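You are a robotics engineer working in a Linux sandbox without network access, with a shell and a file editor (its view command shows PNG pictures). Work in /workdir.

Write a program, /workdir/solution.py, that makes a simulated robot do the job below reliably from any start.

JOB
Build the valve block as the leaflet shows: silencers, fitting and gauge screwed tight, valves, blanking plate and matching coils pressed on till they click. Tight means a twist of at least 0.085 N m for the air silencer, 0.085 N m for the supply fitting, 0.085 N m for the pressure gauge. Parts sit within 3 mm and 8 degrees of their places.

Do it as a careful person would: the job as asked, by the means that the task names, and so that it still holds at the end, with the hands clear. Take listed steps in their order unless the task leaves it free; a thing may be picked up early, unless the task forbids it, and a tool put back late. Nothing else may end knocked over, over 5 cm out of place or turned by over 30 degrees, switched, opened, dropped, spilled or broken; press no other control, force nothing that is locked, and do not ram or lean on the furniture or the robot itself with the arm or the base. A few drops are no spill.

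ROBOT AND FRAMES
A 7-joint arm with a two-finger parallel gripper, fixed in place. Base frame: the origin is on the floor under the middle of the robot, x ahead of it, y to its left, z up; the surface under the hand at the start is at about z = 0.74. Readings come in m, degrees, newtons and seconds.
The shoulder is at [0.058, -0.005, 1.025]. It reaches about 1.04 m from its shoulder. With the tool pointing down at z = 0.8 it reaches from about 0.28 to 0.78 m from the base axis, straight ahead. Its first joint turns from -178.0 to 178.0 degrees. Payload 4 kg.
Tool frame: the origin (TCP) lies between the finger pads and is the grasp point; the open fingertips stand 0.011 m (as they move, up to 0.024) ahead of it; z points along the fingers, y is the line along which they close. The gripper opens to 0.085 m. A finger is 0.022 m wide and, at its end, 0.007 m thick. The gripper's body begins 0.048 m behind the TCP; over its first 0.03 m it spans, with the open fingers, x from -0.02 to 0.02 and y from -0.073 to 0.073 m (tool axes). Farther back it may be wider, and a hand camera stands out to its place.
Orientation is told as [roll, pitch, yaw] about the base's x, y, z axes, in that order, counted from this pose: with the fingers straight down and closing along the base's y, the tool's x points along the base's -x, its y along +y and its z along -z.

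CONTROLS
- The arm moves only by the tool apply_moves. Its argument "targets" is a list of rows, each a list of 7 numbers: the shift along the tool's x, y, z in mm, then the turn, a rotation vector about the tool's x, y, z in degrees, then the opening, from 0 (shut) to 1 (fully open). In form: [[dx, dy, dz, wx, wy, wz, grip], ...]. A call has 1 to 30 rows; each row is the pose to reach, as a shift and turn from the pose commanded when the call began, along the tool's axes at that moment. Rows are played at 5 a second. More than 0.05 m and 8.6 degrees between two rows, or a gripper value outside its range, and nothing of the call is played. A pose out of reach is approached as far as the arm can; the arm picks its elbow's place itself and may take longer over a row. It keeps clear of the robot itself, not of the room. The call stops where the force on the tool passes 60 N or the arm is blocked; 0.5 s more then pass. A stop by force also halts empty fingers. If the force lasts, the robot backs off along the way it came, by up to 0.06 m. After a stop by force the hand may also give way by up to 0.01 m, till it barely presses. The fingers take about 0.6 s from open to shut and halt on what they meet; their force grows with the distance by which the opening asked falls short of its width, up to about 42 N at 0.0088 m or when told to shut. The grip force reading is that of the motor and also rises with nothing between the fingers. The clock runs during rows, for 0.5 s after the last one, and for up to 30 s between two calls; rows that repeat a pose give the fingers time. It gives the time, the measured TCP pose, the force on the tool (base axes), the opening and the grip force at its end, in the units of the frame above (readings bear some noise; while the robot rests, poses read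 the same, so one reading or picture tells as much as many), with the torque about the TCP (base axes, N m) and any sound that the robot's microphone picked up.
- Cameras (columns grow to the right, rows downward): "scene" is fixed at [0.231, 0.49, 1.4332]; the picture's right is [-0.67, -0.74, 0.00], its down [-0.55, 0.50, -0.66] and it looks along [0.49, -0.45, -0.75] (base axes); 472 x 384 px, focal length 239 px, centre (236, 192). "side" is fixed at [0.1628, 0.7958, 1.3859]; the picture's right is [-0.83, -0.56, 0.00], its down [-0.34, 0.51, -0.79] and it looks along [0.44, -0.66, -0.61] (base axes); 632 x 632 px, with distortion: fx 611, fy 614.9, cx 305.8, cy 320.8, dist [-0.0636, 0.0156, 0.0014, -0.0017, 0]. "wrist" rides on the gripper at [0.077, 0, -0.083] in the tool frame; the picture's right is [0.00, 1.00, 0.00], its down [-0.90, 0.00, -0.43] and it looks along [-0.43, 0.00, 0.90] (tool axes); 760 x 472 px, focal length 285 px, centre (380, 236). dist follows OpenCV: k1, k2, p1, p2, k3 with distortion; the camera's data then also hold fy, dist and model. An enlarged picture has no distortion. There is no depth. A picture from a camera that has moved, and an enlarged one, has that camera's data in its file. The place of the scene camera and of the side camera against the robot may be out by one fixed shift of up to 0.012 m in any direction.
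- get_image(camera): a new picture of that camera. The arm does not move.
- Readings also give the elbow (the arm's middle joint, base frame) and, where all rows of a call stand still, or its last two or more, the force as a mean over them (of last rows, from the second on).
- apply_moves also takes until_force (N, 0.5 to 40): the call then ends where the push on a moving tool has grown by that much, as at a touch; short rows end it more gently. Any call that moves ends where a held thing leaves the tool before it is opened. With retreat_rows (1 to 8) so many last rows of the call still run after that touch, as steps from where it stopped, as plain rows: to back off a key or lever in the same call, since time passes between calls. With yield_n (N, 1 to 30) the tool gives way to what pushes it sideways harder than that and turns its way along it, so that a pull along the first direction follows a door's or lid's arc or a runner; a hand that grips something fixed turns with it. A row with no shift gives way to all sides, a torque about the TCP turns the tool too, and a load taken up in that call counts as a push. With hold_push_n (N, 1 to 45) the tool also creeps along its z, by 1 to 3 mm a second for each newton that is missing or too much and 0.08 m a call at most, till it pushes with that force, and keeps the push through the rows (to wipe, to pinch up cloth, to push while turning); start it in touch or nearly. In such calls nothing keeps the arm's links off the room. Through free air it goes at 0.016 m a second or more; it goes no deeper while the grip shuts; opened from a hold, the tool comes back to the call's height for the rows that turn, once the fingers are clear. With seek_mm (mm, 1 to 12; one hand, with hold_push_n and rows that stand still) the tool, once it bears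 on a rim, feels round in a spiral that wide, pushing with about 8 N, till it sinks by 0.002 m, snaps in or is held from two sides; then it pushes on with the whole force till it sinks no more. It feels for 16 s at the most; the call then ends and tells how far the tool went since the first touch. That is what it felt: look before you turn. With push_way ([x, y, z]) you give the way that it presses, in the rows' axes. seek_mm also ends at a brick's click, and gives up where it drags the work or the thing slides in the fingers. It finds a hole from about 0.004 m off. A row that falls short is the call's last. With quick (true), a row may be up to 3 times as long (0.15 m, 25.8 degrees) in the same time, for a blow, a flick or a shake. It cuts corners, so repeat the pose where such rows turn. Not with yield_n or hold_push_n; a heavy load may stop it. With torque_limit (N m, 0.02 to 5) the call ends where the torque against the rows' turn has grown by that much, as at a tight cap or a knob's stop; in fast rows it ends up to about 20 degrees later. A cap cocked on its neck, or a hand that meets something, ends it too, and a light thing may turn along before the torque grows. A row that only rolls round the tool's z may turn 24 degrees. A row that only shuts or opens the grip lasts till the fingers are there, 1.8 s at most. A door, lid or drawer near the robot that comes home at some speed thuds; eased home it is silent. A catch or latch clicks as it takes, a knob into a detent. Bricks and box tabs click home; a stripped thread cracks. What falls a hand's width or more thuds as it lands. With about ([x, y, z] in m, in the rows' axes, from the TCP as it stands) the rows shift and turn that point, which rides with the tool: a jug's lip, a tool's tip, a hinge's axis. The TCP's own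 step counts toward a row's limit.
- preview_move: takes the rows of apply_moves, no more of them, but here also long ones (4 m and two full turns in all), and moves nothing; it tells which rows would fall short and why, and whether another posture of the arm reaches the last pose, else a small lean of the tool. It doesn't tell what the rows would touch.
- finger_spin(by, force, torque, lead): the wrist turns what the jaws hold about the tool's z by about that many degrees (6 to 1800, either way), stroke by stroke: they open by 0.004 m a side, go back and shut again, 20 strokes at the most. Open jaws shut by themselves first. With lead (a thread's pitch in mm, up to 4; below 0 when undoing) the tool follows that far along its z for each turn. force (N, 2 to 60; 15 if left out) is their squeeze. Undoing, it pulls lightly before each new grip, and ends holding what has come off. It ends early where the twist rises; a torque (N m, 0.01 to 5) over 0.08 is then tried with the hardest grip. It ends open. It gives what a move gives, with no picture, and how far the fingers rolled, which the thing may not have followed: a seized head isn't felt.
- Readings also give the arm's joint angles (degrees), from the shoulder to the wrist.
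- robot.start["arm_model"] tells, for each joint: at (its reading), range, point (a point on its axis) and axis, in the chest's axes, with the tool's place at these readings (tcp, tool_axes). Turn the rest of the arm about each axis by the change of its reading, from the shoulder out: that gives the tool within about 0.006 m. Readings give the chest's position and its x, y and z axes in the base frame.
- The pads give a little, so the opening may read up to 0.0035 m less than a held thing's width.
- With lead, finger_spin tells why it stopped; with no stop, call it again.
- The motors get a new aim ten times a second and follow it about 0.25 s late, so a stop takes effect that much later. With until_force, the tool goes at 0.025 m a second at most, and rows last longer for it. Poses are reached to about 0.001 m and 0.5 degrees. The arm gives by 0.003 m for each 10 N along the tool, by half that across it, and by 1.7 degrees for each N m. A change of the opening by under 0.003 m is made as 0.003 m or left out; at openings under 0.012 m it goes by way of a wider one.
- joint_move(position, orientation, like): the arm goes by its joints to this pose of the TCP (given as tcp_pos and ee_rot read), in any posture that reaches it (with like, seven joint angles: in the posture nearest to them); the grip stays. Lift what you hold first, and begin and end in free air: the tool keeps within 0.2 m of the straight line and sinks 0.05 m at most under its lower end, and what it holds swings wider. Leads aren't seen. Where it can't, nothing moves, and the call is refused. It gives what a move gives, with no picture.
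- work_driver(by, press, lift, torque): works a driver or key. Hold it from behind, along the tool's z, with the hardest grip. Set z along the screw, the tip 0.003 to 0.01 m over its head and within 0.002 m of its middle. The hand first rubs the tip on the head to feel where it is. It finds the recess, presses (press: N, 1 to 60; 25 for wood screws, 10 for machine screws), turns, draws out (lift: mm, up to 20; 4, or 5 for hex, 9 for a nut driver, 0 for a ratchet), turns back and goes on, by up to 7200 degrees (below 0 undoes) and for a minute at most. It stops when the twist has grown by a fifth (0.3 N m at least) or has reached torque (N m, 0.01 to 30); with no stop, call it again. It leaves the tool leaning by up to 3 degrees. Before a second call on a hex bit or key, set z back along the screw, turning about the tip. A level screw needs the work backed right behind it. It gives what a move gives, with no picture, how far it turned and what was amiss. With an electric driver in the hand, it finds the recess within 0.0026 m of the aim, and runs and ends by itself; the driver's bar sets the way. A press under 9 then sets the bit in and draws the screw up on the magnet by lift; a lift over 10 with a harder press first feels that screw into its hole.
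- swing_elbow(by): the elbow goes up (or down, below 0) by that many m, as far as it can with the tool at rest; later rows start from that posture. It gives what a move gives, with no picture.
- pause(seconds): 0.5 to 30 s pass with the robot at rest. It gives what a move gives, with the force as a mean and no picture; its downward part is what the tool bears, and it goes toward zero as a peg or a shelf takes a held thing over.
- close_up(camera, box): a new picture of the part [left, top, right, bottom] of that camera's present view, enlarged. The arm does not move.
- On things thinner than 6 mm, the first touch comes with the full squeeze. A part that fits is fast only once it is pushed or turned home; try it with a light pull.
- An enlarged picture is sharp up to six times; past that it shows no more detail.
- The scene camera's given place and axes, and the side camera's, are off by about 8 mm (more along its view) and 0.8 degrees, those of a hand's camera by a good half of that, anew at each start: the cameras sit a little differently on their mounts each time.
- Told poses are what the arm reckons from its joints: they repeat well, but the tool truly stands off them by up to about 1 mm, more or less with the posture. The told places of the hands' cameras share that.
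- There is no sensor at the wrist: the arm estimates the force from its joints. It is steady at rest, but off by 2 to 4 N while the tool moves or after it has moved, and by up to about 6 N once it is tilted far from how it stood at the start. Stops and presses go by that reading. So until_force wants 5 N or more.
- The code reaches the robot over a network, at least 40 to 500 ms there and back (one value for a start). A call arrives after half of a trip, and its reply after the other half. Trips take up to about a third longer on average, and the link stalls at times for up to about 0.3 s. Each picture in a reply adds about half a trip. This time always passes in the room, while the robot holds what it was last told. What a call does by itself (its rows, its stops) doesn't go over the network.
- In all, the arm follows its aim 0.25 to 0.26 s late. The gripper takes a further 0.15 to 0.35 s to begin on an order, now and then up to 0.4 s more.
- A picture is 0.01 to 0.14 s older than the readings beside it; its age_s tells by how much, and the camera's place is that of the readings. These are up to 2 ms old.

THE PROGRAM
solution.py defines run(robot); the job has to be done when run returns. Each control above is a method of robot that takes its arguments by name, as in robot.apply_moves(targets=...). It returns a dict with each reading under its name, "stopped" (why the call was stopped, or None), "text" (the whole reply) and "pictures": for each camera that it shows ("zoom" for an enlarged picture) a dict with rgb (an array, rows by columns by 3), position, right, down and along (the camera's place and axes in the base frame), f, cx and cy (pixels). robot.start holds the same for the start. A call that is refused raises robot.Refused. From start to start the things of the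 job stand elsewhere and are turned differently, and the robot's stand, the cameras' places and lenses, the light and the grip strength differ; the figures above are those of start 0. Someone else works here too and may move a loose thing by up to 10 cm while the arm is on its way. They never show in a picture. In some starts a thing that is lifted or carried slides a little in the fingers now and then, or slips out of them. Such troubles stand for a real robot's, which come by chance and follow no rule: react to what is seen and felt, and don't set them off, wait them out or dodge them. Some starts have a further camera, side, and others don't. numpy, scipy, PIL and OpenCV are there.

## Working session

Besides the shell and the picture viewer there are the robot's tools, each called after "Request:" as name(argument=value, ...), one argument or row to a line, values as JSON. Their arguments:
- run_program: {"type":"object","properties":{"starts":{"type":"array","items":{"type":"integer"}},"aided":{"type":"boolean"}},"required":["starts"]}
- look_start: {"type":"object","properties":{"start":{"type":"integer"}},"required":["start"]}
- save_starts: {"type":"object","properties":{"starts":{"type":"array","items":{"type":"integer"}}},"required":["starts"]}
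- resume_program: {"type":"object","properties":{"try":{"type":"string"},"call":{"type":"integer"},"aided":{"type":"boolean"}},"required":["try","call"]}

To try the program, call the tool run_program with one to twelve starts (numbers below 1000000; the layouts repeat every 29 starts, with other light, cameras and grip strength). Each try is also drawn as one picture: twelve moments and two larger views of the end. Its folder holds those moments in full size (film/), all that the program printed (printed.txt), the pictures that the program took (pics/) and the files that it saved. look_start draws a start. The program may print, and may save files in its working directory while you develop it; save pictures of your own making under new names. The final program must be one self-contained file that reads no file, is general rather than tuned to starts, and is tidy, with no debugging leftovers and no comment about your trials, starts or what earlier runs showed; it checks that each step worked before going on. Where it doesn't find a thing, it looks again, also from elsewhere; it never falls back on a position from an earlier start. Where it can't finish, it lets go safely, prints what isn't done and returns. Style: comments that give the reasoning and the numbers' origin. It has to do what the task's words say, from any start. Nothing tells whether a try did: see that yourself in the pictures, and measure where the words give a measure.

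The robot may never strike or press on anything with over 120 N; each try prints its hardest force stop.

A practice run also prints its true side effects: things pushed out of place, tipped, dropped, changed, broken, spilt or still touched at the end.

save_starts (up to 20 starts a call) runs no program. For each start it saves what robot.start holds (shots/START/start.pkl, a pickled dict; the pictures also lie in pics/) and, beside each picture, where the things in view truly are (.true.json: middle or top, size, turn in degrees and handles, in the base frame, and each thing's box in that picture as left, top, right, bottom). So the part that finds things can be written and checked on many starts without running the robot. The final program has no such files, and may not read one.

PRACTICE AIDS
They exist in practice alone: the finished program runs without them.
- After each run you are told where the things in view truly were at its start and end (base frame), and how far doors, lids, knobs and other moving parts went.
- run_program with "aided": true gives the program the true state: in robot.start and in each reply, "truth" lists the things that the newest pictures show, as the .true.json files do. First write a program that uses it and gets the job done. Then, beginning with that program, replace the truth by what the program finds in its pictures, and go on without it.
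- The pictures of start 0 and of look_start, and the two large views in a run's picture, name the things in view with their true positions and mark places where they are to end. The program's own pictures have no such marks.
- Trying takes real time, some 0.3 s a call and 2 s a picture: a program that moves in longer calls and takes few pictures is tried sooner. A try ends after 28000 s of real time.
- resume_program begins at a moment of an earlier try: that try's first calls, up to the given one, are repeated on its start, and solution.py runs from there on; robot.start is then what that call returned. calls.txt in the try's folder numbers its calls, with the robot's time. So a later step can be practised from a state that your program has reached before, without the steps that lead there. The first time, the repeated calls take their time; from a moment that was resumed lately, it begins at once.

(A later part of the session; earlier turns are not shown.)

View /workdir/v/a.png

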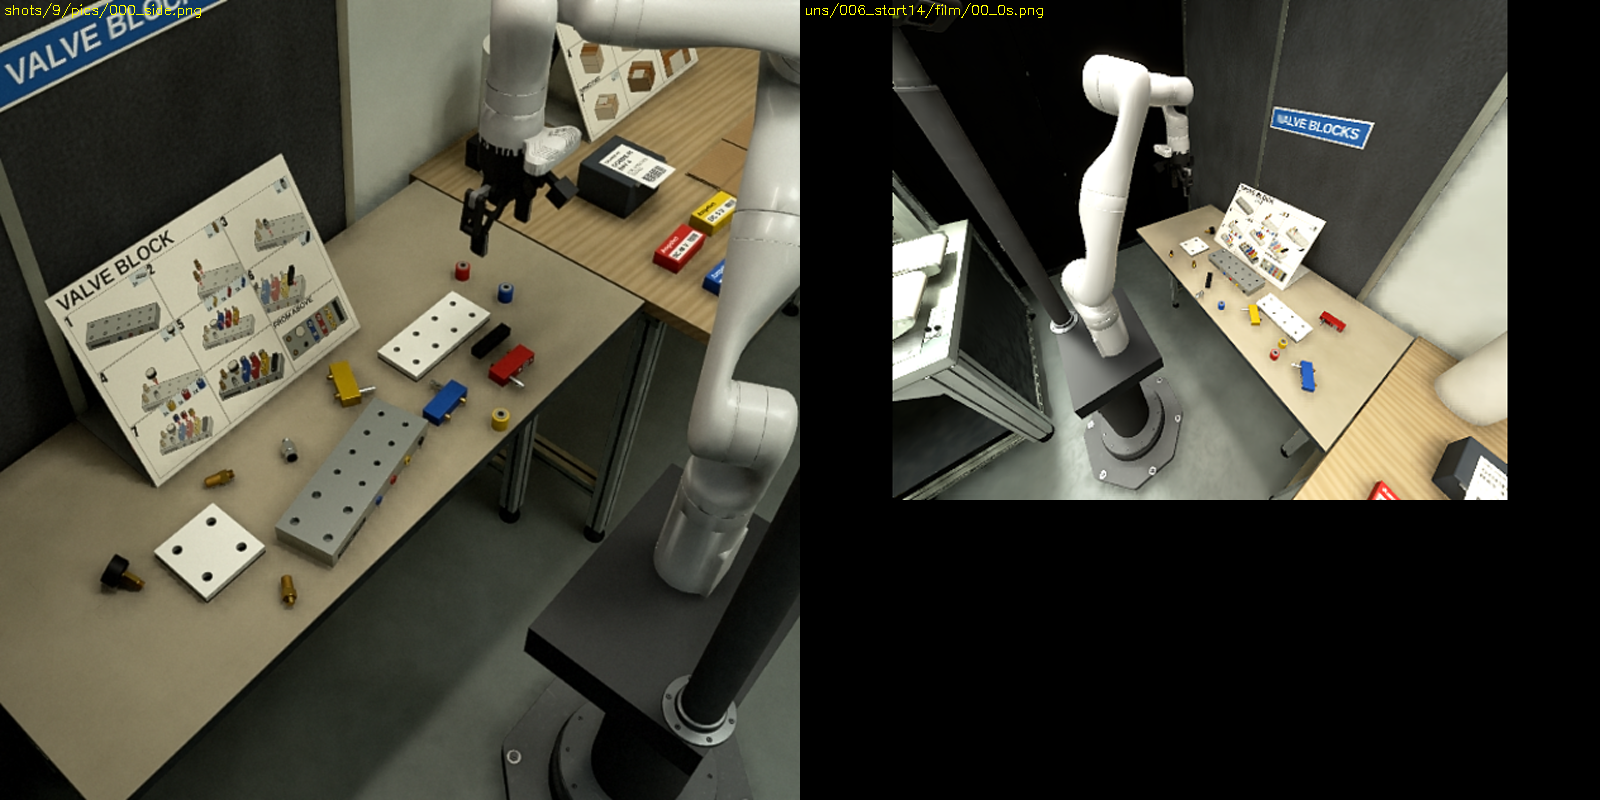

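```bash
cd /workdir && ls && cat src/10_geometry.py
```

```text
base.py
build.py
cal14.npy
dev.py
ex1.py
ex2.py
ex3.py
kin.py
lib.py
m1.py
pics
runs
sheet.py
shots
solution.py
src
start0
t.py
tab.py
v
import itertools
import math

import cv2
import numpy as np
from scipy.spatial import ConvexHull

MM = 0.001
DEG = math.pi / 180
X, Y, Z = np.eye(3)
BENCH_Z = 0.74          # the work surface, from the task


class Trouble(Exception):
    """A step did not work; the caller looks again and retries."""


# ---------------------------------------------------------------- poses

def turn(axis, angle):
    """Rotation matrix about a unit axis."""
    return cv2.Rodrigues(np.asarray(axis, float) * angle)[0]


def rotvec(R):
    return cv2.Rodrigues(np.ascontiguousarray(R))[0].ravel()


def pose(R=None, p=(0, 0, 0)):
    T = np.eye(4)
    if R is not None:
        T[:3, :3] = R
    T[:3, 3] = p
    return T


def flat_pose(x, y, z, yaw):
    return pose(turn(Z, yaw), (x, y, z))


def inverse(T):
    return pose(T[:3, :3].T, -T[:3, :3].T @ T[:3, 3])


def carry(T, points):
    return np.asarray(points) @ T[:3, :3].T + T[:3, 3]


def shifted(T, by):
    return pose(T[:3, :3], T[:3, 3] + by)


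def unit(v):
    return v / (np.linalg.norm(v, axis=-1, keepdims=True) + 1e-12)


def angle_between(a, b):
    return math.acos(np.clip(unit(a) @ unit(b), -1, 1))


def nearest_rotation(M):
    u, _, v = np.linalg.svd(M)
    return u @ v


def gap(A, B):
    """Distance and angle between two poses."""
    return np.linalg.norm(A[:3, 3] - B[:3, 3]), np.linalg.norm(rotvec(A[:3, :3].T @ B[:3, :3]))


def blend(A, B, s):
    R = A[:3, :3] @ turn(rotvec(A[:3, :3].T @ B[:3, :3]), s)
    return pose(R, A[:3, 3] * (1 - s) + B[:3, 3] * s)


# ---------------------------------------------------------------- shapes

class Solid:
    """A convex piece of one paint, given by its corners in mm."""

    def __init__(self, paint, corners):
        self.paint = paint
        self.hull = ConvexHull(np.asarray(corners, float) * MM)
        self.corners = self.hull.points[self.hull.vertices]
        self.planes = self.hull.equations[np.unique(self.hull.equations.round(5), axis=0, return_index=True)[1]]

    def distance(self, points):
        """Signed distance; it errs on the short side near edges."""
        return (points @ self.planes[:, :3].T + self.planes[:, 3]).max(1)

    def edges(self, step):
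        """Points along the edges: rows of place, tangent and the normals of the two faces."""
        rows, normals = [], self.hull.equations[:, :3]
        for i, (face, others) in enumerate(zip(self.hull.simplices, self.hull.neighbors)):
            for k, j in enumerate(others):
                if j > i and normals[i] @ normals[j] < 0.9999:
                    a, b = self.hull.points[np.delete(face, k)]
                    n = max(1, round(np.linalg.norm(b - a) / step))
                    rows += [np.r_[a + (b - a) * (m + 0.5) / n, unit(b - a), normals[i], normals[j]] for m in range(n)]
        return np.array(rows)

    def skin(self, step):
        """Points spread over the surface, corners included."""
        points = []
        for a, b, c in self.hull.points[self.hull.simplices]:
            n = math.ceil(2 * max(np.linalg.norm([b - a, c - a, c - b], axis=1)) / step)
            u, v = np.array([(i, j) for i in range(n + 1) for j in range(n + 1 - i)]).T / n
            points.append(a + np.outer(u, b - a) + np.outer(v, c - a))
        points = np.vstack(points)
        return np.vstack([self.corners, points[np.unique(np.round(points / step), axis=0, return_index=True)[1]]])

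    def hides(self, eye, points):
        """Which points have this solid between them and the eye."""
        at_eye = self.planes[:, :3] @ eye + self.planes[:, 3]
        at_point = points @ self.planes[:, :3].T + self.planes[:, 3]
        cut = at_eye / (at_eye - at_point + 1e-12)
        enter = np.where(at_eye > at_point, cut, 0).max(1)
        leave = np.where(at_eye > at_point, 1, cut).min(1)
        return np.maximum(enter, 0) < np.minimum(leave, 1)


def box(paint, xs, ys, zs):
    return Solid(paint, list(itertools.product(xs, ys, zs)))


def lathe(paint, profile, y=0.0, sides=24):
    """A turned piece from (z, radius) pairs; with six sides, a hexagon with flats toward +-y."""
    angles = np.arange(sides) * 2 * math.pi / sides
    return Solid(paint, [(r * math.cos(a), y + r * math.sin(a), z) for z, r in profile for a in angles])


def hexagon(paint, flats, z0, z1):
    return lathe(paint, [(z0, flats / 3 ** 0.5), (z1, flats / 3 ** 0.5)], sides=6)


class Shape:
    """A rigid thing: convex solids, and holes (x, y, z, radius in mm) that open upward."""

    def __init__(self, solids, holes=(), step=1.2 * MM):
        self.solids = solids
        self.holes = np.array(holes, float).reshape(-1, 4) * MM
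        self.corners = np.vstack([s.corners for s in solids])
        self.middle = (self.corners.min(0) + self.corners.max(0)) / 2
        self.radius = np.linalg.norm(self.corners - self.middle, axis=1).max()
        rows = [s.edges(step) for s in solids]
        angles = np.arange(20) * math.pi / 10
        ring = np.c_[np.cos(angles), np.sin(angles), 0 * angles]
        for hole in self.holes:
            rows.append(np.hstack([hole[:3] + hole[3] * ring, np.cross(Z, ring), np.tile(Z, (len(ring), 2))]))
        self.owner = np.concatenate([np.full(len(r), i) for i, r in enumerate(rows)])
        self.edges = np.vstack(rows)
        self.is_rim = self.owner >= len(solids)
        self.skin = np.vstack([s.skin(4 * step) for s in solids])

    def distance(self, points):
        return np.min([s.distance(points) for s in self.solids], axis=0)


# Sizes in mm, measured on enlarged wrist pictures.  A part's origin is the middle of its lower
# end (thread tip, peg tips) and its z is up when it is fitted.  Threads and pegs are 8 mm long.
SHANK = 8 * MM


def thread(paint):
    return lathe(paint, [(0, 4.7), (1.5, 6.0), (8, 6.0)])


def pegs():
    return [lathe("gold", [(0, 3.3), (1.5, 4.5), (8, 4.5)], y) for y in (-20, 20)]


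def valve_shape(colour):
    stem = lathe("chrome", [(38, 4.4), (63.5, 4.4), (65, 3.2)], 20)
    return Shape([box(colour, (-10, 10), (-38, 38), (8, 38)), stem] + pegs())


def coil_shape(colour):
    return Shape([lathe(colour, [(0, 12.5), (24, 12.5)]), lathe("chrome", [(24, 9), (26, 9)])], [(0, 0, 26, 4.85)])


SHAPES = {
    "silencer": Shape([hexagon("gold", 17, 8, 20), lathe("gold", [(20, 8), (40, 7), (42, 5)]), thread("gold")]),
    "fitting": Shape([hexagon("chrome", 18, 8, 24), lathe("chrome", [(24, 8.2), (32, 8.2)]),
                      lathe("black", [(32, 7.7), (36, 7.7)]), thread("chrome")]),
    "gauge": Shape([lathe("black", [(30, 17), (33, 20), (51, 20), (52, 19)], sides=32),
                    lathe("gold", [(8, 7.5), (30, 7.5)]), thread("gold")]),
    "plate": Shape([box("black", (-10, 10), (-38, 38), (8, 24))] + pegs()),
    # The manifold's x runs from the silencers to the blanking plate, its y to the rear.
    "manifold": Shape([box("grey", (-130, 130), (-45, 45), (0, 32))],
                      [(x, y, 32, 6.6) for x in (-110, -60) for y in (-26, 26)]
                      + [(x, y, 32, 4.9) for x in (-13, 27, 67, 107) for y in (-20, 20)], 4 * MM),
    "fitting holder": Shape([box("white", (-52, 52), (-52, 52), (0, 15))],
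                            [(x, y, 15, 7.15) for x in (-30, 30) for y in (-30, 30)], 4 * MM),
    "valve holder": Shape([box("white", (-92, 92), (-40, 40), (0, 15))],
                          [(x, y, 15, 5.4) for x in (-69, -23, 23, 69) for y in (-20, 20)], 4 * MM),
    # The leaflet leans back from its foot (y = 0); the wedge takes in its stand.
    "leaflet": Shape([Solid("white", [(x, y, z) for x in (-210, 210)
                                      for y, z in ((0, 0), (186, 265), (193, 265), (193, 0))])], step=8 * MM),
}
PAINT = {"blue": "blue", "red": "red", "yellow": "gold"}       # yellow and brass look alike in shade
for _colour, _paint in PAINT.items():
    SHAPES[_colour + " valve"] = valve_shape(_paint)
    SHAPES[_colour + " coil"] = coil_shape(_paint)


# ---------------------------------------------------------------- the hand

OPEN = 85 * MM


def fingertip(width):
    """How far the fingertips stand ahead of the TCP.

    The fingers swing on 57.5 mm links; this gives the task's 11 mm when open and 24 mm when shut.
    """
    return (11 - 44 + math.sqrt(57.5 ** 2 - (width / MM / 2 - 5.7) ** 2)) * MM


def link(a, b, radius, half_width, side):
    """A bar of a finger's linkage between the (y, z) joints a and b."""
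    return Solid("black", [(x, side * (y + radius * math.cos(t)), z + radius * math.sin(t))
                           for x in (-half_width, half_width) for y, z in (a, b) for t in np.arange(8) * math.pi / 4])


class Hand:
    """The gripper at one opening, in the tool frame (outline measured on side pictures, mm).

    For collisions it is a cloud of balls, whose radii hold the room to be kept round each piece.
    """
    cache = {}

    @classmethod
    def at(cls, width):
        key = int(round(np.clip(width, 0, OPEN) / MM))
        if key not in cls.cache:
            cls.cache[key] = cls(key)
        return cls.cache[key]

    def __init__(self, width):
        y, tip = width / 2, fingertip(width * MM) / MM
        knee = (y + 25.5, tip - 49)
        crank = (62 + 4 * math.sin(width / 85 * math.pi), -64 - 24 * width / 85)
        self.pads, self.links = [], []
        for side in (-1, 1):
            self.pads += [box("black", (-11, 11), (side * y, side * (y + 7)), (tip - 37.5, tip)),
                          box("black", (-8, 8), (side * (y + 7), side * (y + 13.5)), (tip - 37.5, tip - 6.5))]
            self.links += [link((y + 7.5, tip - 44.5), knee, 6.5, 13.5, side), link(knee, crank, 7, 14, side),
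                           link((y + 7.5, tip - 44.5), (13, -77.5), 6, 19.5, side)]
        self.links.append(box("black", (-19, 19), (-20, 20), (-100, -49)))
        camera = Solid("black", [(x, y, z) for y in (-14, 14) for x, z in ((85, -84), (98, -107), (78, -116), (65, -94))])
        bulk = [camera, box("black", (-53, -30), (-20, 20), (-122, -84)), box("white", (35, 77), (-47, 47), (-167, -138))]
        clouds = [(np.vstack([s.skin(5 * MM) for s in self.pads]), 0),
                  (np.vstack([s.skin(8 * MM) for s in self.links]), 2 * MM),
                  (np.vstack([s.skin(14 * MM) for s in bulk]), 5 * MM),
                  (np.outer(np.arange(-115, -300, -18), Z) * MM, 47 * MM)]
        self.points = np.vstack([c for c, _ in clouds])
        self.radii = np.concatenate([np.full(len(c), r) for c, r in clouds])


# ---------------------------------------------------------------- the world

class World:
    """What is known to stand on the bench: name -> pose, with the shape that goes by the name."""

    def __init__(self):
        self.poses = {}
        self.bench = None       # pose of the middle of the bench top, x along it, y to the rear
        self.fences = []        # (solid, pose) of things beyond the bench

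    @staticmethod
    def kind(name):
        return name.rstrip(" 12")

    def shape(self, name):
        return SHAPES[self.kind(name)]

    def middle(self, name):
        return carry(self.poses[name], self.shape(name).middle)

    def room(self, points, radii=0.0, ignore=(), enough=0.03, floor=True):
        """The smallest gap between a cloud of balls and anything known, up to `enough`."""
        radii = np.broadcast_to(radii, len(points))
        least = min(enough, (points[:, 2] - radii).min() - BENCH_Z) if floor else enough
        for name, T in self.poses.items():
            if name not in ignore:
                shape = self.shape(name)
                off = points - carry(T, shape.middle)
                near = np.einsum("ij,ij->i", off, off) < (shape.radius + radii + max(least, 0)) ** 2
                if near.any():
                    least = min(least, (shape.distance(carry(inverse(T), points[near])) - radii[near]).min())
        for solid, T in self.fences:
            least = min(least, (solid.distance(carry(inverse(T), points)) - radii).min())
        return least

    def hand_room(self, T, width, ignore=(), enough=0.03):
        hand = Hand.at(width)
        return self.room(carry(T, hand.points), hand.radii, ignore, enough)

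    def hidden(self, eye, points, ignore=()):
        """Which points cannot be seen from the eye."""
        hidden = np.zeros(len(points), bool)
        centre = points.mean(0)
        spread = np.linalg.norm(points - centre, axis=1).max()
        for name, T in self.poses.items():
            shape = self.shape(name)
            off_line = np.linalg.norm(np.cross(unit(centre - eye), carry(T, shape.middle) - eye))
            if name not in ignore and off_line < shape.radius + spread:
                back = inverse(T)
                for solid in shape.solids:
                    hidden |= solid.hides(carry(back, eye), carry(back, points))
        return hidden
```

```bash
cd /workdir && cat src/20_arm.py src/30_camera.py dev.py build.py lib.py sheet.py tab.py
```

```text
# ---------------------------------------------------------------- the arm

TOOL_DOWN = np.diag([-1.0, 1.0, -1.0])      # the tool's axes at roll = pitch = yaw = 0


def from_rpy(rpy):
    roll, pitch, yaw = np.radians(rpy)
    return turn(Z, yaw) @ turn(Y, pitch) @ turn(X, roll) @ TOOL_DOWN


def to_rpy(R):
    M = R @ TOOL_DOWN.T
    return [math.degrees(a) for a in (math.atan2(M[2, 1], M[2, 2]), -math.asin(np.clip(M[2, 0], -1, 1)),
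                                      math.atan2(M[1, 0], M[0, 0]))]


class Kinematics:
    """Forward and inverse kinematics from the robot's own arm model."""

    MARGIN = 7 * DEG        # kept from each joint's end, so that straight moves from a posture stay possible

    def __init__(self, start):
        model = start["arm_model"]
        chest = pose(np.array(start["chest axes"]).T, start["chest position"])
        self.q0 = np.radians(model["at"])
        self.low, self.high = (np.radians(model["range"]) + [self.MARGIN, -self.MARGIN]).T
        self.points = carry(chest, model["point"])
        self.axes = unit(np.array(model["axis"]) @ chest[:3, :3].T)
        self.tool = chest @ pose(nearest_rotation(np.array(model["tool_axes"]).T), model["tcp"])
        upright, joints, _ = self.forward(np.zeros(7))
        self.shoulder = np.r_[joints[0, :2], joints[1, 2]]
        self.upper, self.fore, self.hand = np.diff([joints[1, 2], joints[3, 2], joints[5, 2], upright[2, 3]])
        self.upright = upright[:3, :3]

    def forward(self, q):
        """The tool's pose, and a point and the axis of each joint."""
        R, shift, points, axes = np.eye(3), np.zeros(3), np.empty((7, 3)), np.empty((7, 3))
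        for i in range(7):
            points[i], axes[i] = R @ self.points[i] + shift, R @ self.axes[i]
            R = R @ turn(self.axes[i], q[i] - self.q0[i])
            shift = points[i] - R @ self.points[i]
        return pose(R, shift) @ self.tool, points, axes

    def follow(self, T, q):
        """The posture for T that is reached from q by small steps, or None."""
        for _ in range(25):
            now, points, axes = self.forward(q)
            error = np.r_[T[:3, 3] - now[:3, 3], 0.3 * rotvec(T[:3, :3] @ now[:3, :3].T)]
            if np.abs(error).max() < 0.2 * MM:
                return q
            J = np.vstack([np.cross(axes, now[:3, 3] - points).T, 0.3 * axes.T])
            step = J.T @ np.linalg.solve(J @ J.T + 1e-4 * np.eye(6), error)
            q = np.clip(q + step * min(1, 0.4 / np.abs(step).max()), self.low, self.high)
        return None

    def postures(self, T, near):
        """Rough postures for T with their costs, best first.

        The arm is treated as ball joint, hinge, ball joint (true to about 1 cm), and the elbow is
        swung round the line from shoulder to wrist.  Elbow-up postures with a bent wrist, far from
        the joints' ends and near the posture `near`, cost least.
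        """
        reach = T[:3, 3] - self.hand * T[:3, 2] - self.shoulder
        d = np.linalg.norm(reach)
        cos_bend = (d * d - self.upper ** 2 - self.fore ** 2) / (2 * self.upper * self.fore)
        if not math.cos(self.high[3]) < cos_bend < math.cos(self.low[3]):
            return []
        bend, along = math.acos(cos_bend), reach / d
        rise = math.atan2(self.fore * math.sin(bend), self.upper + self.fore * cos_bend)
        up, heading, found = unit(Z - along * along[2]), math.atan2(reach[1], reach[0]), []
        for swing in np.arange(-60, 61, 15) * DEG:
            upper = along * math.cos(rise) + turn(along, swing) @ up * math.sin(rise)
            q1, q2 = math.atan2(upper[1], upper[0]), math.acos(upper[2])
            if math.cos(q1 - heading) < 0:
                q1, q2 = q1 - math.copysign(math.pi, q1), -q2
            R = turn(Z, q1) @ turn(Y, q2)
            fore = R.T @ (reach - self.upper * upper)
            q3 = math.atan2(-fore[1], fore[0])
            W = (R @ turn(Z, -q3) @ turn(Y, bend)).T @ T[:3, :3] @ self.upright.T
            for s in (1, -1):
                q = np.array([q1, q2, q3, bend, -math.atan2(s * W[1, 2], s * W[0, 2]),
                              s * math.acos(np.clip(W[2, 2], -1, 1)), -math.atan2(s * W[2, 1], -s * W[2, 0])])
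                slack = np.minimum(q - self.low, self.high - q)
                if slack.min() > 0:
                    cost = (swing ** 2 + 0.12 * np.abs(q - near).sum() + 4 * np.maximum(0, 0.3 - slack).sum()
                            + 4 * max(0, 0.4 - abs(q[5])) + 0.15 * q[4] ** 2)
                    found.append((cost, q))
        return sorted(found, key=lambda f: f[0])


class Arm:
    """Moves the robot and keeps track of the commanded pose and of what the hand holds."""

    def __init__(self, robot, world):
        self.robot, self.world = robot, world
        self.kin = Kinematics(robot.start)
        self.opening = OPEN         # as commanded
        self.held = None            # name of the part in the fingers
        self.hold = None            # its pose in the tool frame
        self.read(robot.start)
        self.T = self.measured

    def read(self, reply):
        self.reply = reply
        self.measured = pose(from_rpy(reply["ee_rot"]), reply["tcp_pos"])
        self.q = np.radians(reply["joint angles"])
        self.width = reply["gripper_width"]
        self.force = np.array(reply["force"])

    def call(self, control, goal=None, **arguments):
        """One call of the robot.  After a stop the commanded pose is where the tool is."""
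        try:
            reply = getattr(self.robot, control)(**arguments)
        except self.robot.Refused as refusal:
            raise Trouble(f"{control} was refused: {refusal}") from None
        self.read(reply)
        arrived = goal is not None and not reply["stopped"] and "out of reach" not in reply["text"]
        self.T = goal if arrived else self.measured
        log_call(control, arguments, reply, goal)  # DEV
        return arrived

    def line(self, T=None, opening=None, speed=0.12, rest=0, **options):
        """Move straight to T; `rest` rows stand still at the end.  Tells whether it got there."""
        T = self.T if T is None else T
        self.opening = self.opening if opening is None else min(opening, OPEN)
        move = inverse(self.T) @ T
        move = np.r_[move[:3, 3] / MM, rotvec(move[:3, :3]) / DEG]
        rows = math.ceil(max(np.linalg.norm(move[:3]) * MM / (0.2 * speed), np.linalg.norm(move[3:]) / 7, 1))
        if rows + rest > 30:
            return (self.line(blend(self.T, T, 0.5), speed=speed, **options)
                    and self.line(T, speed=speed, rest=rest, **options))
        targets = [[*(move * min(1, k / rows)).tolist(), self.opening / OPEN] for k in range(1, rows + rest + 1)]
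        return self.call("apply_moves", T, targets=targets, **options)

    def grip(self, opening):
        self.line(opening=opening, rest=3)

    # -- planning

    def room(self, q, ignore=(), enough=0.03):
        """The gap between the world and the hand, the forearm and the held part in posture q."""
        T, joints, _ = self.kin.forward(q)
        hand = Hand.at(self.width)
        points = [carry(T, hand.points), np.linspace(joints[3], joints[5], 8)]
        radii = [hand.radii, np.full(8, 55 * MM)]
        if self.held:
            points.append(carry(T @ self.hold, self.world.shape(self.held).skin))
            radii.append(np.zeros(len(points[-1])))
        return self.world.room(np.vstack(points), np.concatenate(radii), ignore, enough)

    def posture(self, T, then=(), near=None):
        """(cost, joints) for T, from which the poses `then` can be reached in a straight line."""
        for cost, rough in self.kin.postures(T, self.q if near is None else near)[:4]:
            q = later = self.kin.follow(T, rough)
            for pose_after in then:
                later = None if later is None else self.kin.follow(pose_after, later)
            if later is not None:
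                joints = self.kin.forward(q)[1]
                if self.world.room(np.linspace(joints[3], joints[5], 8), 55 * MM) > 0.01:
                    return cost, q
        return None

    def route(self, goal):
        """Postures from here to `goal` with free joint-space lines between them.

        The tool is kept near a straight line and as low as the things on the bench allow, so that a
        part that slips falls a short way and onto the bench.
        """
        a, b = (self.kin.forward(q)[0][:3, 3] for q in (self.q, goal))
        steps = math.ceil(max(np.abs(goal - self.q).max() / (50 * DEG), np.linalg.norm(b - a) / 0.2, 1))
        ends = self.room(self.q), self.room(goal)
        for pull, lift in ((0, 0), (0, 0.03), (0, 0.06), (0, 0.1), (0.1, 0.05), (0.1, 0.12), (0, 0.16),
                           (0.2, 0.1), (0.2, 0.2), (0.1, 0.3), (0.3, 0.3)):
            way = [self.q]
            count = max(steps, 2) if pull else steps
            for k in range(count + 1):
                s = k / count
                q, p = self.q * (1 - s) + goal * s, a * (1 - s) + b * s
                p = p + Z * max(0, min(a[2], b[2]) + lift - p[2])
                if 0 < k < count:
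                    p = p - unit(p * [1, 1, 0]) * min(pull, max(0, np.hypot(*p[:2]) - 0.45))
                T = self.kin.forward(q)[0]
                if 0 < k < count or p[2] > T[2, 3] + 0.01:
                    tries = (self.kin.follow(pose(T[:3, :3], p - unit(p * [1, 1, 0]) * back), q) for back in (0, 0.04, 0.1))
                    way.append(next((found for found in tries if found is not None), q))
            way.append(goal)
            if self.is_free(way, a, b, ends):
                return way[1:]
        raise Trouble("no free way for the arm")

    def is_free(self, way, a, b, ends):
        """20 mm of room all the way; less only near an end that has less itself."""
        for q0, q1 in zip(way, way[1:]):
            for s in np.linspace(0, 1, 2 + int(np.abs(q1 - q0) @ [30, 30, 20, 20, 10, 10, 4]))[1:]:
                q = q0 + (q1 - q0) * s
                p = self.kin.forward(q)[0][:3, 3]
                need = min(0.02, *(room - 2 * MM + 0.2 * np.linalg.norm(p - end) for room, end in zip(ends, (a, b))))
                if self.room(q) < need:
                    return False
        return True

    def travel(self, T, q):
        """Go to the pose T in the posture q, through free air."""
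        way = self.route(q)
        for k, step in enumerate(way):
            goal = T if k == len(way) - 1 else self.kin.forward(step)[0]
            if not self.call("joint_move", goal, position=goal[:3, 3].tolist(), orientation=to_rpy(goal[:3, :3]),
                             like=np.degrees(step).tolist()):
                raise Trouble(f"stopped on the way: {self.reply['stopped']}")


# ---------------------------------------------------------------- the wrist camera

# Where the robot takes the wrist camera to sit (right, down, along and place, in the tool frame).
_TILT = 25.5 * DEG
MOUNT = pose(np.array([[0, 1, 0], [-math.cos(_TILT), 0, -math.sin(_TILT)], [-math.sin(_TILT), 0, math.cos(_TILT)]]).T,
             (0.077, 0, -0.0815))


class Camera:
    """Takes wrist pictures.  `fix` is how the camera really sits against its told place."""

    def __init__(self, arm):
        self.arm, self.world = arm, arm.world
        self.fix = np.eye(4)
        self.bench_colour = None
        first = arm.robot.start["pictures"]["wrist"]
        self.f, self.centre = first["f"], np.array([first["cx"], first["cy"]])
        self.size = np.array(first["rgb"].shape[1::-1])

    def take(self, box=None):
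        robot = self.arm.robot
        if box is None:
            picture = robot.get_image(camera="wrist")["pictures"]["wrist"]
        else:
            picture = robot.close_up(camera="wrist", box=[int(round(v)) for v in box])["pictures"]["zoom"]
        log_picture(self, picture)  # DEV
        return View(self, picture, self.arm.width)

    def take_of(self, points, border=8 * MM):
        """An enlarged picture that shows these points and a border round them."""
        local = carry(inverse(self.arm.T @ MOUNT @ self.fix), points)
        pixels = local[:, :2] / local[:, 2:] * self.f + self.centre
        low, high = pixels.min(0), pixels.max(0)
        zoom = np.clip((self.size / (high - low + 2 * border * self.f / local[:, 2].min())).min(), 1, 6)
        half = self.size / zoom / 2
        middle = np.clip((low + high) / 2, half, self.size - half)
        return self.take([*(middle - half), *(middle + half)])

    def stance(self, target, eye, heading, ray=8 * DEG):
        """The tool pose that puts the camera at `eye` and shows `target` clear of the fingers.

        They hide the picture from 33 degrees off the tool's z; `ray` is the target's angle.
        `heading` turns the hand about the line of sight (the camera's side of the hand, from above).
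        """
        sight = unit(target - eye)
        side = np.array([math.cos(heading), math.sin(heading), 0])
        side = unit(side - sight * (side @ sight))
        R = np.c_[side, np.cross(sight, side), sight] @ turn(Y, ray)
        return pose(R, eye - R @ MOUNT[:3, 3])

    def look_at(self, target, distance, sight=-Z, ignore=(), unlike=(), headings=None, size=0.02):
        """Bring the camera to see `target` about along `sight`, but not along any of `unlike`."""
        choices = []
        sights = [sight] + [turn(Z, a * DEG) @ turn(Y, t * DEG) @ -Z for t in (15, 30, 45) for a in range(0, 360, 45)]
        for line in sights:
            cost = 3 * angle_between(line, sight) + 6 * sum(max(0, 0.6 - angle_between(line, u)) for u in unlike)
            choices += [(cost + 8 * extra, line, distance + extra) for extra in (0, 0.06, 0.15)]
        spots = target + size * np.array([0 * X, X, -X, Y, -Y])
        best = None
        for cost, line, length in sorted(choices, key=lambda c: c[0]):
            if best and cost > best[0] - 0.5:
                break
            eye = target - unit(line) * length
            cost += 4 * self.world.hidden(eye, spots, ignore).mean()
            for heading in np.arange(0, 360, 30) * DEG if headings is None else headings:
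                T = self.stance(target, eye, heading)
                rough = self.arm.kin.postures(T, self.arm.q)
                if rough and (best is None or cost + rough[0][0] < best[0]) and self.world.hand_room(T, self.arm.width) > 0.02:
                    found = self.arm.posture(T)
                    if found:
                        best = (cost + found[0], T, found[1], line)
        if best is None:
            raise Trouble("no place to look from")
        self.arm.travel(best[1], best[2])
        return best[3]


class View:
    """One wrist picture with its camera."""

    def __init__(self, camera, picture, width):
        self.camera, self.width = camera, width
        self.rgb, self.f = picture["rgb"], picture["f"]
        self.centre = np.array([picture["cx"], picture["cy"]]) - 0.5        # pixel middles lie at halves
        axes = np.array([picture["right"], picture["down"], picture["along"]]).T
        self.told = pose(nearest_rotation(axes), picture["position"])
        self.tool = self.told @ inverse(MOUNT)      # steadier than the tool's own reading
        self.cache = {}

    @property
    def T(self):
        return self.told @ self.camera.fix

    @property
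    def eye(self):
        return self.T[:3, 3]

    def project(self, points):
        T = self.T
        local = (points - T[:3, 3]) @ T[:3, :3]
        return local[..., :2] / np.maximum(local[..., 2:], MM) * self.f + self.centre

    def on_plane(self, pixels, z):
        """Where the pixels' rays meet a level plane."""
        rays = np.c_[(np.reshape(pixels, (-1, 2)) - self.centre) / self.f, np.ones(np.size(pixels) // 2)] @ self.T[:3, :3].T
        return self.eye + rays * (z - self.eye[2]) / np.minimum(rays[:, 2:], -1e-3)

    def shows(self, pixels, border=0):
        return ((pixels >= border) & (pixels <= np.array(self.rgb.shape[1::-1]) - 1 - border)).all(-1)

    def sample(self, image, pixels):
        pixels = pixels.astype(np.float32)
        return cv2.remap(image, pixels[..., 0], pixels[..., 1], cv2.INTER_LINEAR)

    def outline(self, points):
        """The convex outline of points in the picture, for OpenCV's drawing (1/16 pixel)."""
        return cv2.convexHull(np.clip(self.project(points) * 16, -1e6, 1e6).astype(np.int32))

    def tones(self):
        """The picture, smoothed and with dark tones spread out so that black things keep edges."""
        if "tones" not in self.cache:
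            self.cache["tones"] = cv2.GaussianBlur(np.sqrt(self.rgb.astype(np.float32) / 255), (0, 0), 0.9)
        return self.cache["tones"]

    def clear(self):
        """1 where the picture is not hidden by the hand."""
        if "clear" not in self.cache:
            mask = np.ones(self.rgb.shape[:2], np.uint8)
            hand = Hand.at(self.width)
            for solid in hand.pads + hand.links:
                cv2.fillConvexPoly(mask, self.outline(carry(self.tool, solid.corners)), 0, shift=4)
            self.cache["clear"] = mask
        return self.cache["clear"]
import pickle as _pickle, time as _time
_LOG=None; _N=[0]; _T0=_time.time()
def log(*a):
    global _LOG
    if _LOG is None: _LOG=open('log.txt','w')
    np.set_printoptions(suppress=True,precision=4,linewidth=170)
    print(*a,file=_LOG,flush=True)
def log_call(control,arguments,reply,goal):
    _N[0]+=1
    extra=[l for l in reply['text'].split('\n') if not l.startswith(('t:','tcp_pos','ee_rot','force:','moment:','gripper_width','grip_force','joint angles','elbow','chest','joints allow','mean force','truth'))]
    a={k:v for k,v in arguments.items() if k not in('targets','position','orientation','like')}
    e='' if goal is None else 'err%s'%((np.array(reply['tcp_pos'])-goal[:3,3])*1000).round(1)
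    log(f"  #{_N[0]} t={reply['t']} {control} {len(arguments.get('targets',[])) or ''} {a or ''} p={reply['tcp_pos']} r={reply['ee_rot']} F={reply['force']} w={reply['gripper_width']*1000:.1f} gf={reply['grip_force']} {e} q={np.round(reply['joint angles']).astype(int).tolist()}",' | '.join(extra))
PICS=[]
def log_picture(camera,picture):
    _N[0]+=1
    ok,b=cv2.imencode('.png',picture['rgb'])
    rec=dict(n=_N[0],pic={k:v for k,v in picture.items() if k!='rgb'},png=b,width=camera.arm.width,fix=camera.fix.copy(),poses={k:v.copy() for k,v in camera.world.poses.items()},held=camera.arm.held,hold=camera.arm.hold,bench=camera.world.bench,colour=camera.bench_colour)
    with open('views.pkl','ab') as f: _pickle.dump(rec,f)
    PICS.append(_N[0]); log(f'  #{_N[0]} picture {len(PICS)-1} f={picture["f"]} real={_time.time()-_T0:.0f}')
import sys,glob,re
def source(final=False,extra=()):
    parts=[open(f).read() for f in sorted(glob.glob('/workdir/src/*.py'))]
    s=''.join(parts)
    if final: return ''.join(l for l in s.splitlines(True) if not l.rstrip().endswith('# DEV'))
    return s+'\n'+open('/workdir/dev.py').read()+''.join('\n'+open(f).read() for f in extra)
if __name__=='__main__':
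    a=sys.argv[1:]; s=source('--final' in a,[f for f in a if f.endswith('.py')]); compile(s,'solution.py','exec'); open('/workdir/solution.py','w').write(s); print(len(s.splitlines()),'lines')
import sys,pickle,time
sys.path.insert(0,'/workdir')
from build import source
open('/tmp/_sol.py','w').write(source())
exec(compile(source(),'/tmp/_sol.py','exec'))
from sheet import sheet
np.set_printoptions(suppress=True,precision=4,linewidth=170)
def log(*a): print(*a)
class FakeRobot:
    class Refused(Exception): pass
    def __init__(s,n): s.start=pickle.load(open(f'/workdir/shots/{n}/start.pkl','rb'))
def load_views(run,cam):
    out=[]; import glob
    f=open(glob.glob(f'/workdir/runs/{run}*/views.pkl')[0],'rb')
    while True:
        try: r=pickle.load(f)
        except EOFError: return out
        v=View(cam,dict(r['pic'],rgb=cv2.imdecode(r['png'],1)),r['width']); v.rec=r; out.append(v)
def bright(v,g=.65): return (255*(v.rgb[:,:,::-1]/255.)**g).astype(np.uint8).copy()
import sys,cv2,numpy as np
def sheet(files,out,cols=3,w=None,labels=None):
    ims=[cv2.imread(f) if isinstance(f,str) else f for f in files]
    if w: ims=[cv2.resize(i,(w,int(i.shape[0]*w/i.shape[1])),interpolation=cv2.INTER_AREA if i.shape[1]>w else cv2.INTER_CUBIC) for i in ims]
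    H=max(i.shape[0] for i in ims);W=max(i.shape[1] for i in ims)
    rows=(len(ims)+cols-1)//cols
    S=np.zeros((H*rows,W*cols,3),np.uint8)
    for k,i in enumerate(ims):
        i=i.copy()
        lab=labels[k] if labels else (files[k][-30:] if isinstance(files[k],str) else str(k))
        cv2.putText(i,lab,(4,14),0,0.45,(0,255,255),1)
        S[k//cols*H:k//cols*H+i.shape[0],k%cols*W:k%cols*W+i.shape[1]]=i
    cv2.imwrite(out,S)
if __name__=='__main__':
    sheet(sys.argv[4:],sys.argv[1],int(sys.argv[2]),int(sys.argv[3]) or None)
import json,glob,sys,pickle
def things(s):
    out={}
    for f in sorted(glob.glob(f'shots/{s}/pics/*.true.json')):
        for t in json.load(open(f))['things']:
            out[(t['name'],tuple(t['centre']))]=t
    return list(out.values())
if __name__=='__main__':
  for s in map(int,sys.argv[1:]):
    d=pickle.load(open(f'shots/{s}/start.pkl','rb'))
    print('== start',s,d['tcp_pos'],d['chest position'],{c:(p['rgb'].shape[:2],p['f'],p.get('dist') is not None) for c,p in d['pictures'].items()})
    for t in things(s):
        if 'module' in t['name'] or 'label' in t['name']: continue
        print('  ',t['name'],t['centre'],t['yaw'],t['tilt'],t['size'] if s<2 else '', [k for k in t if k not in('name','centre','yaw','tilt','size','box','foot_top_z')] or '')
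```

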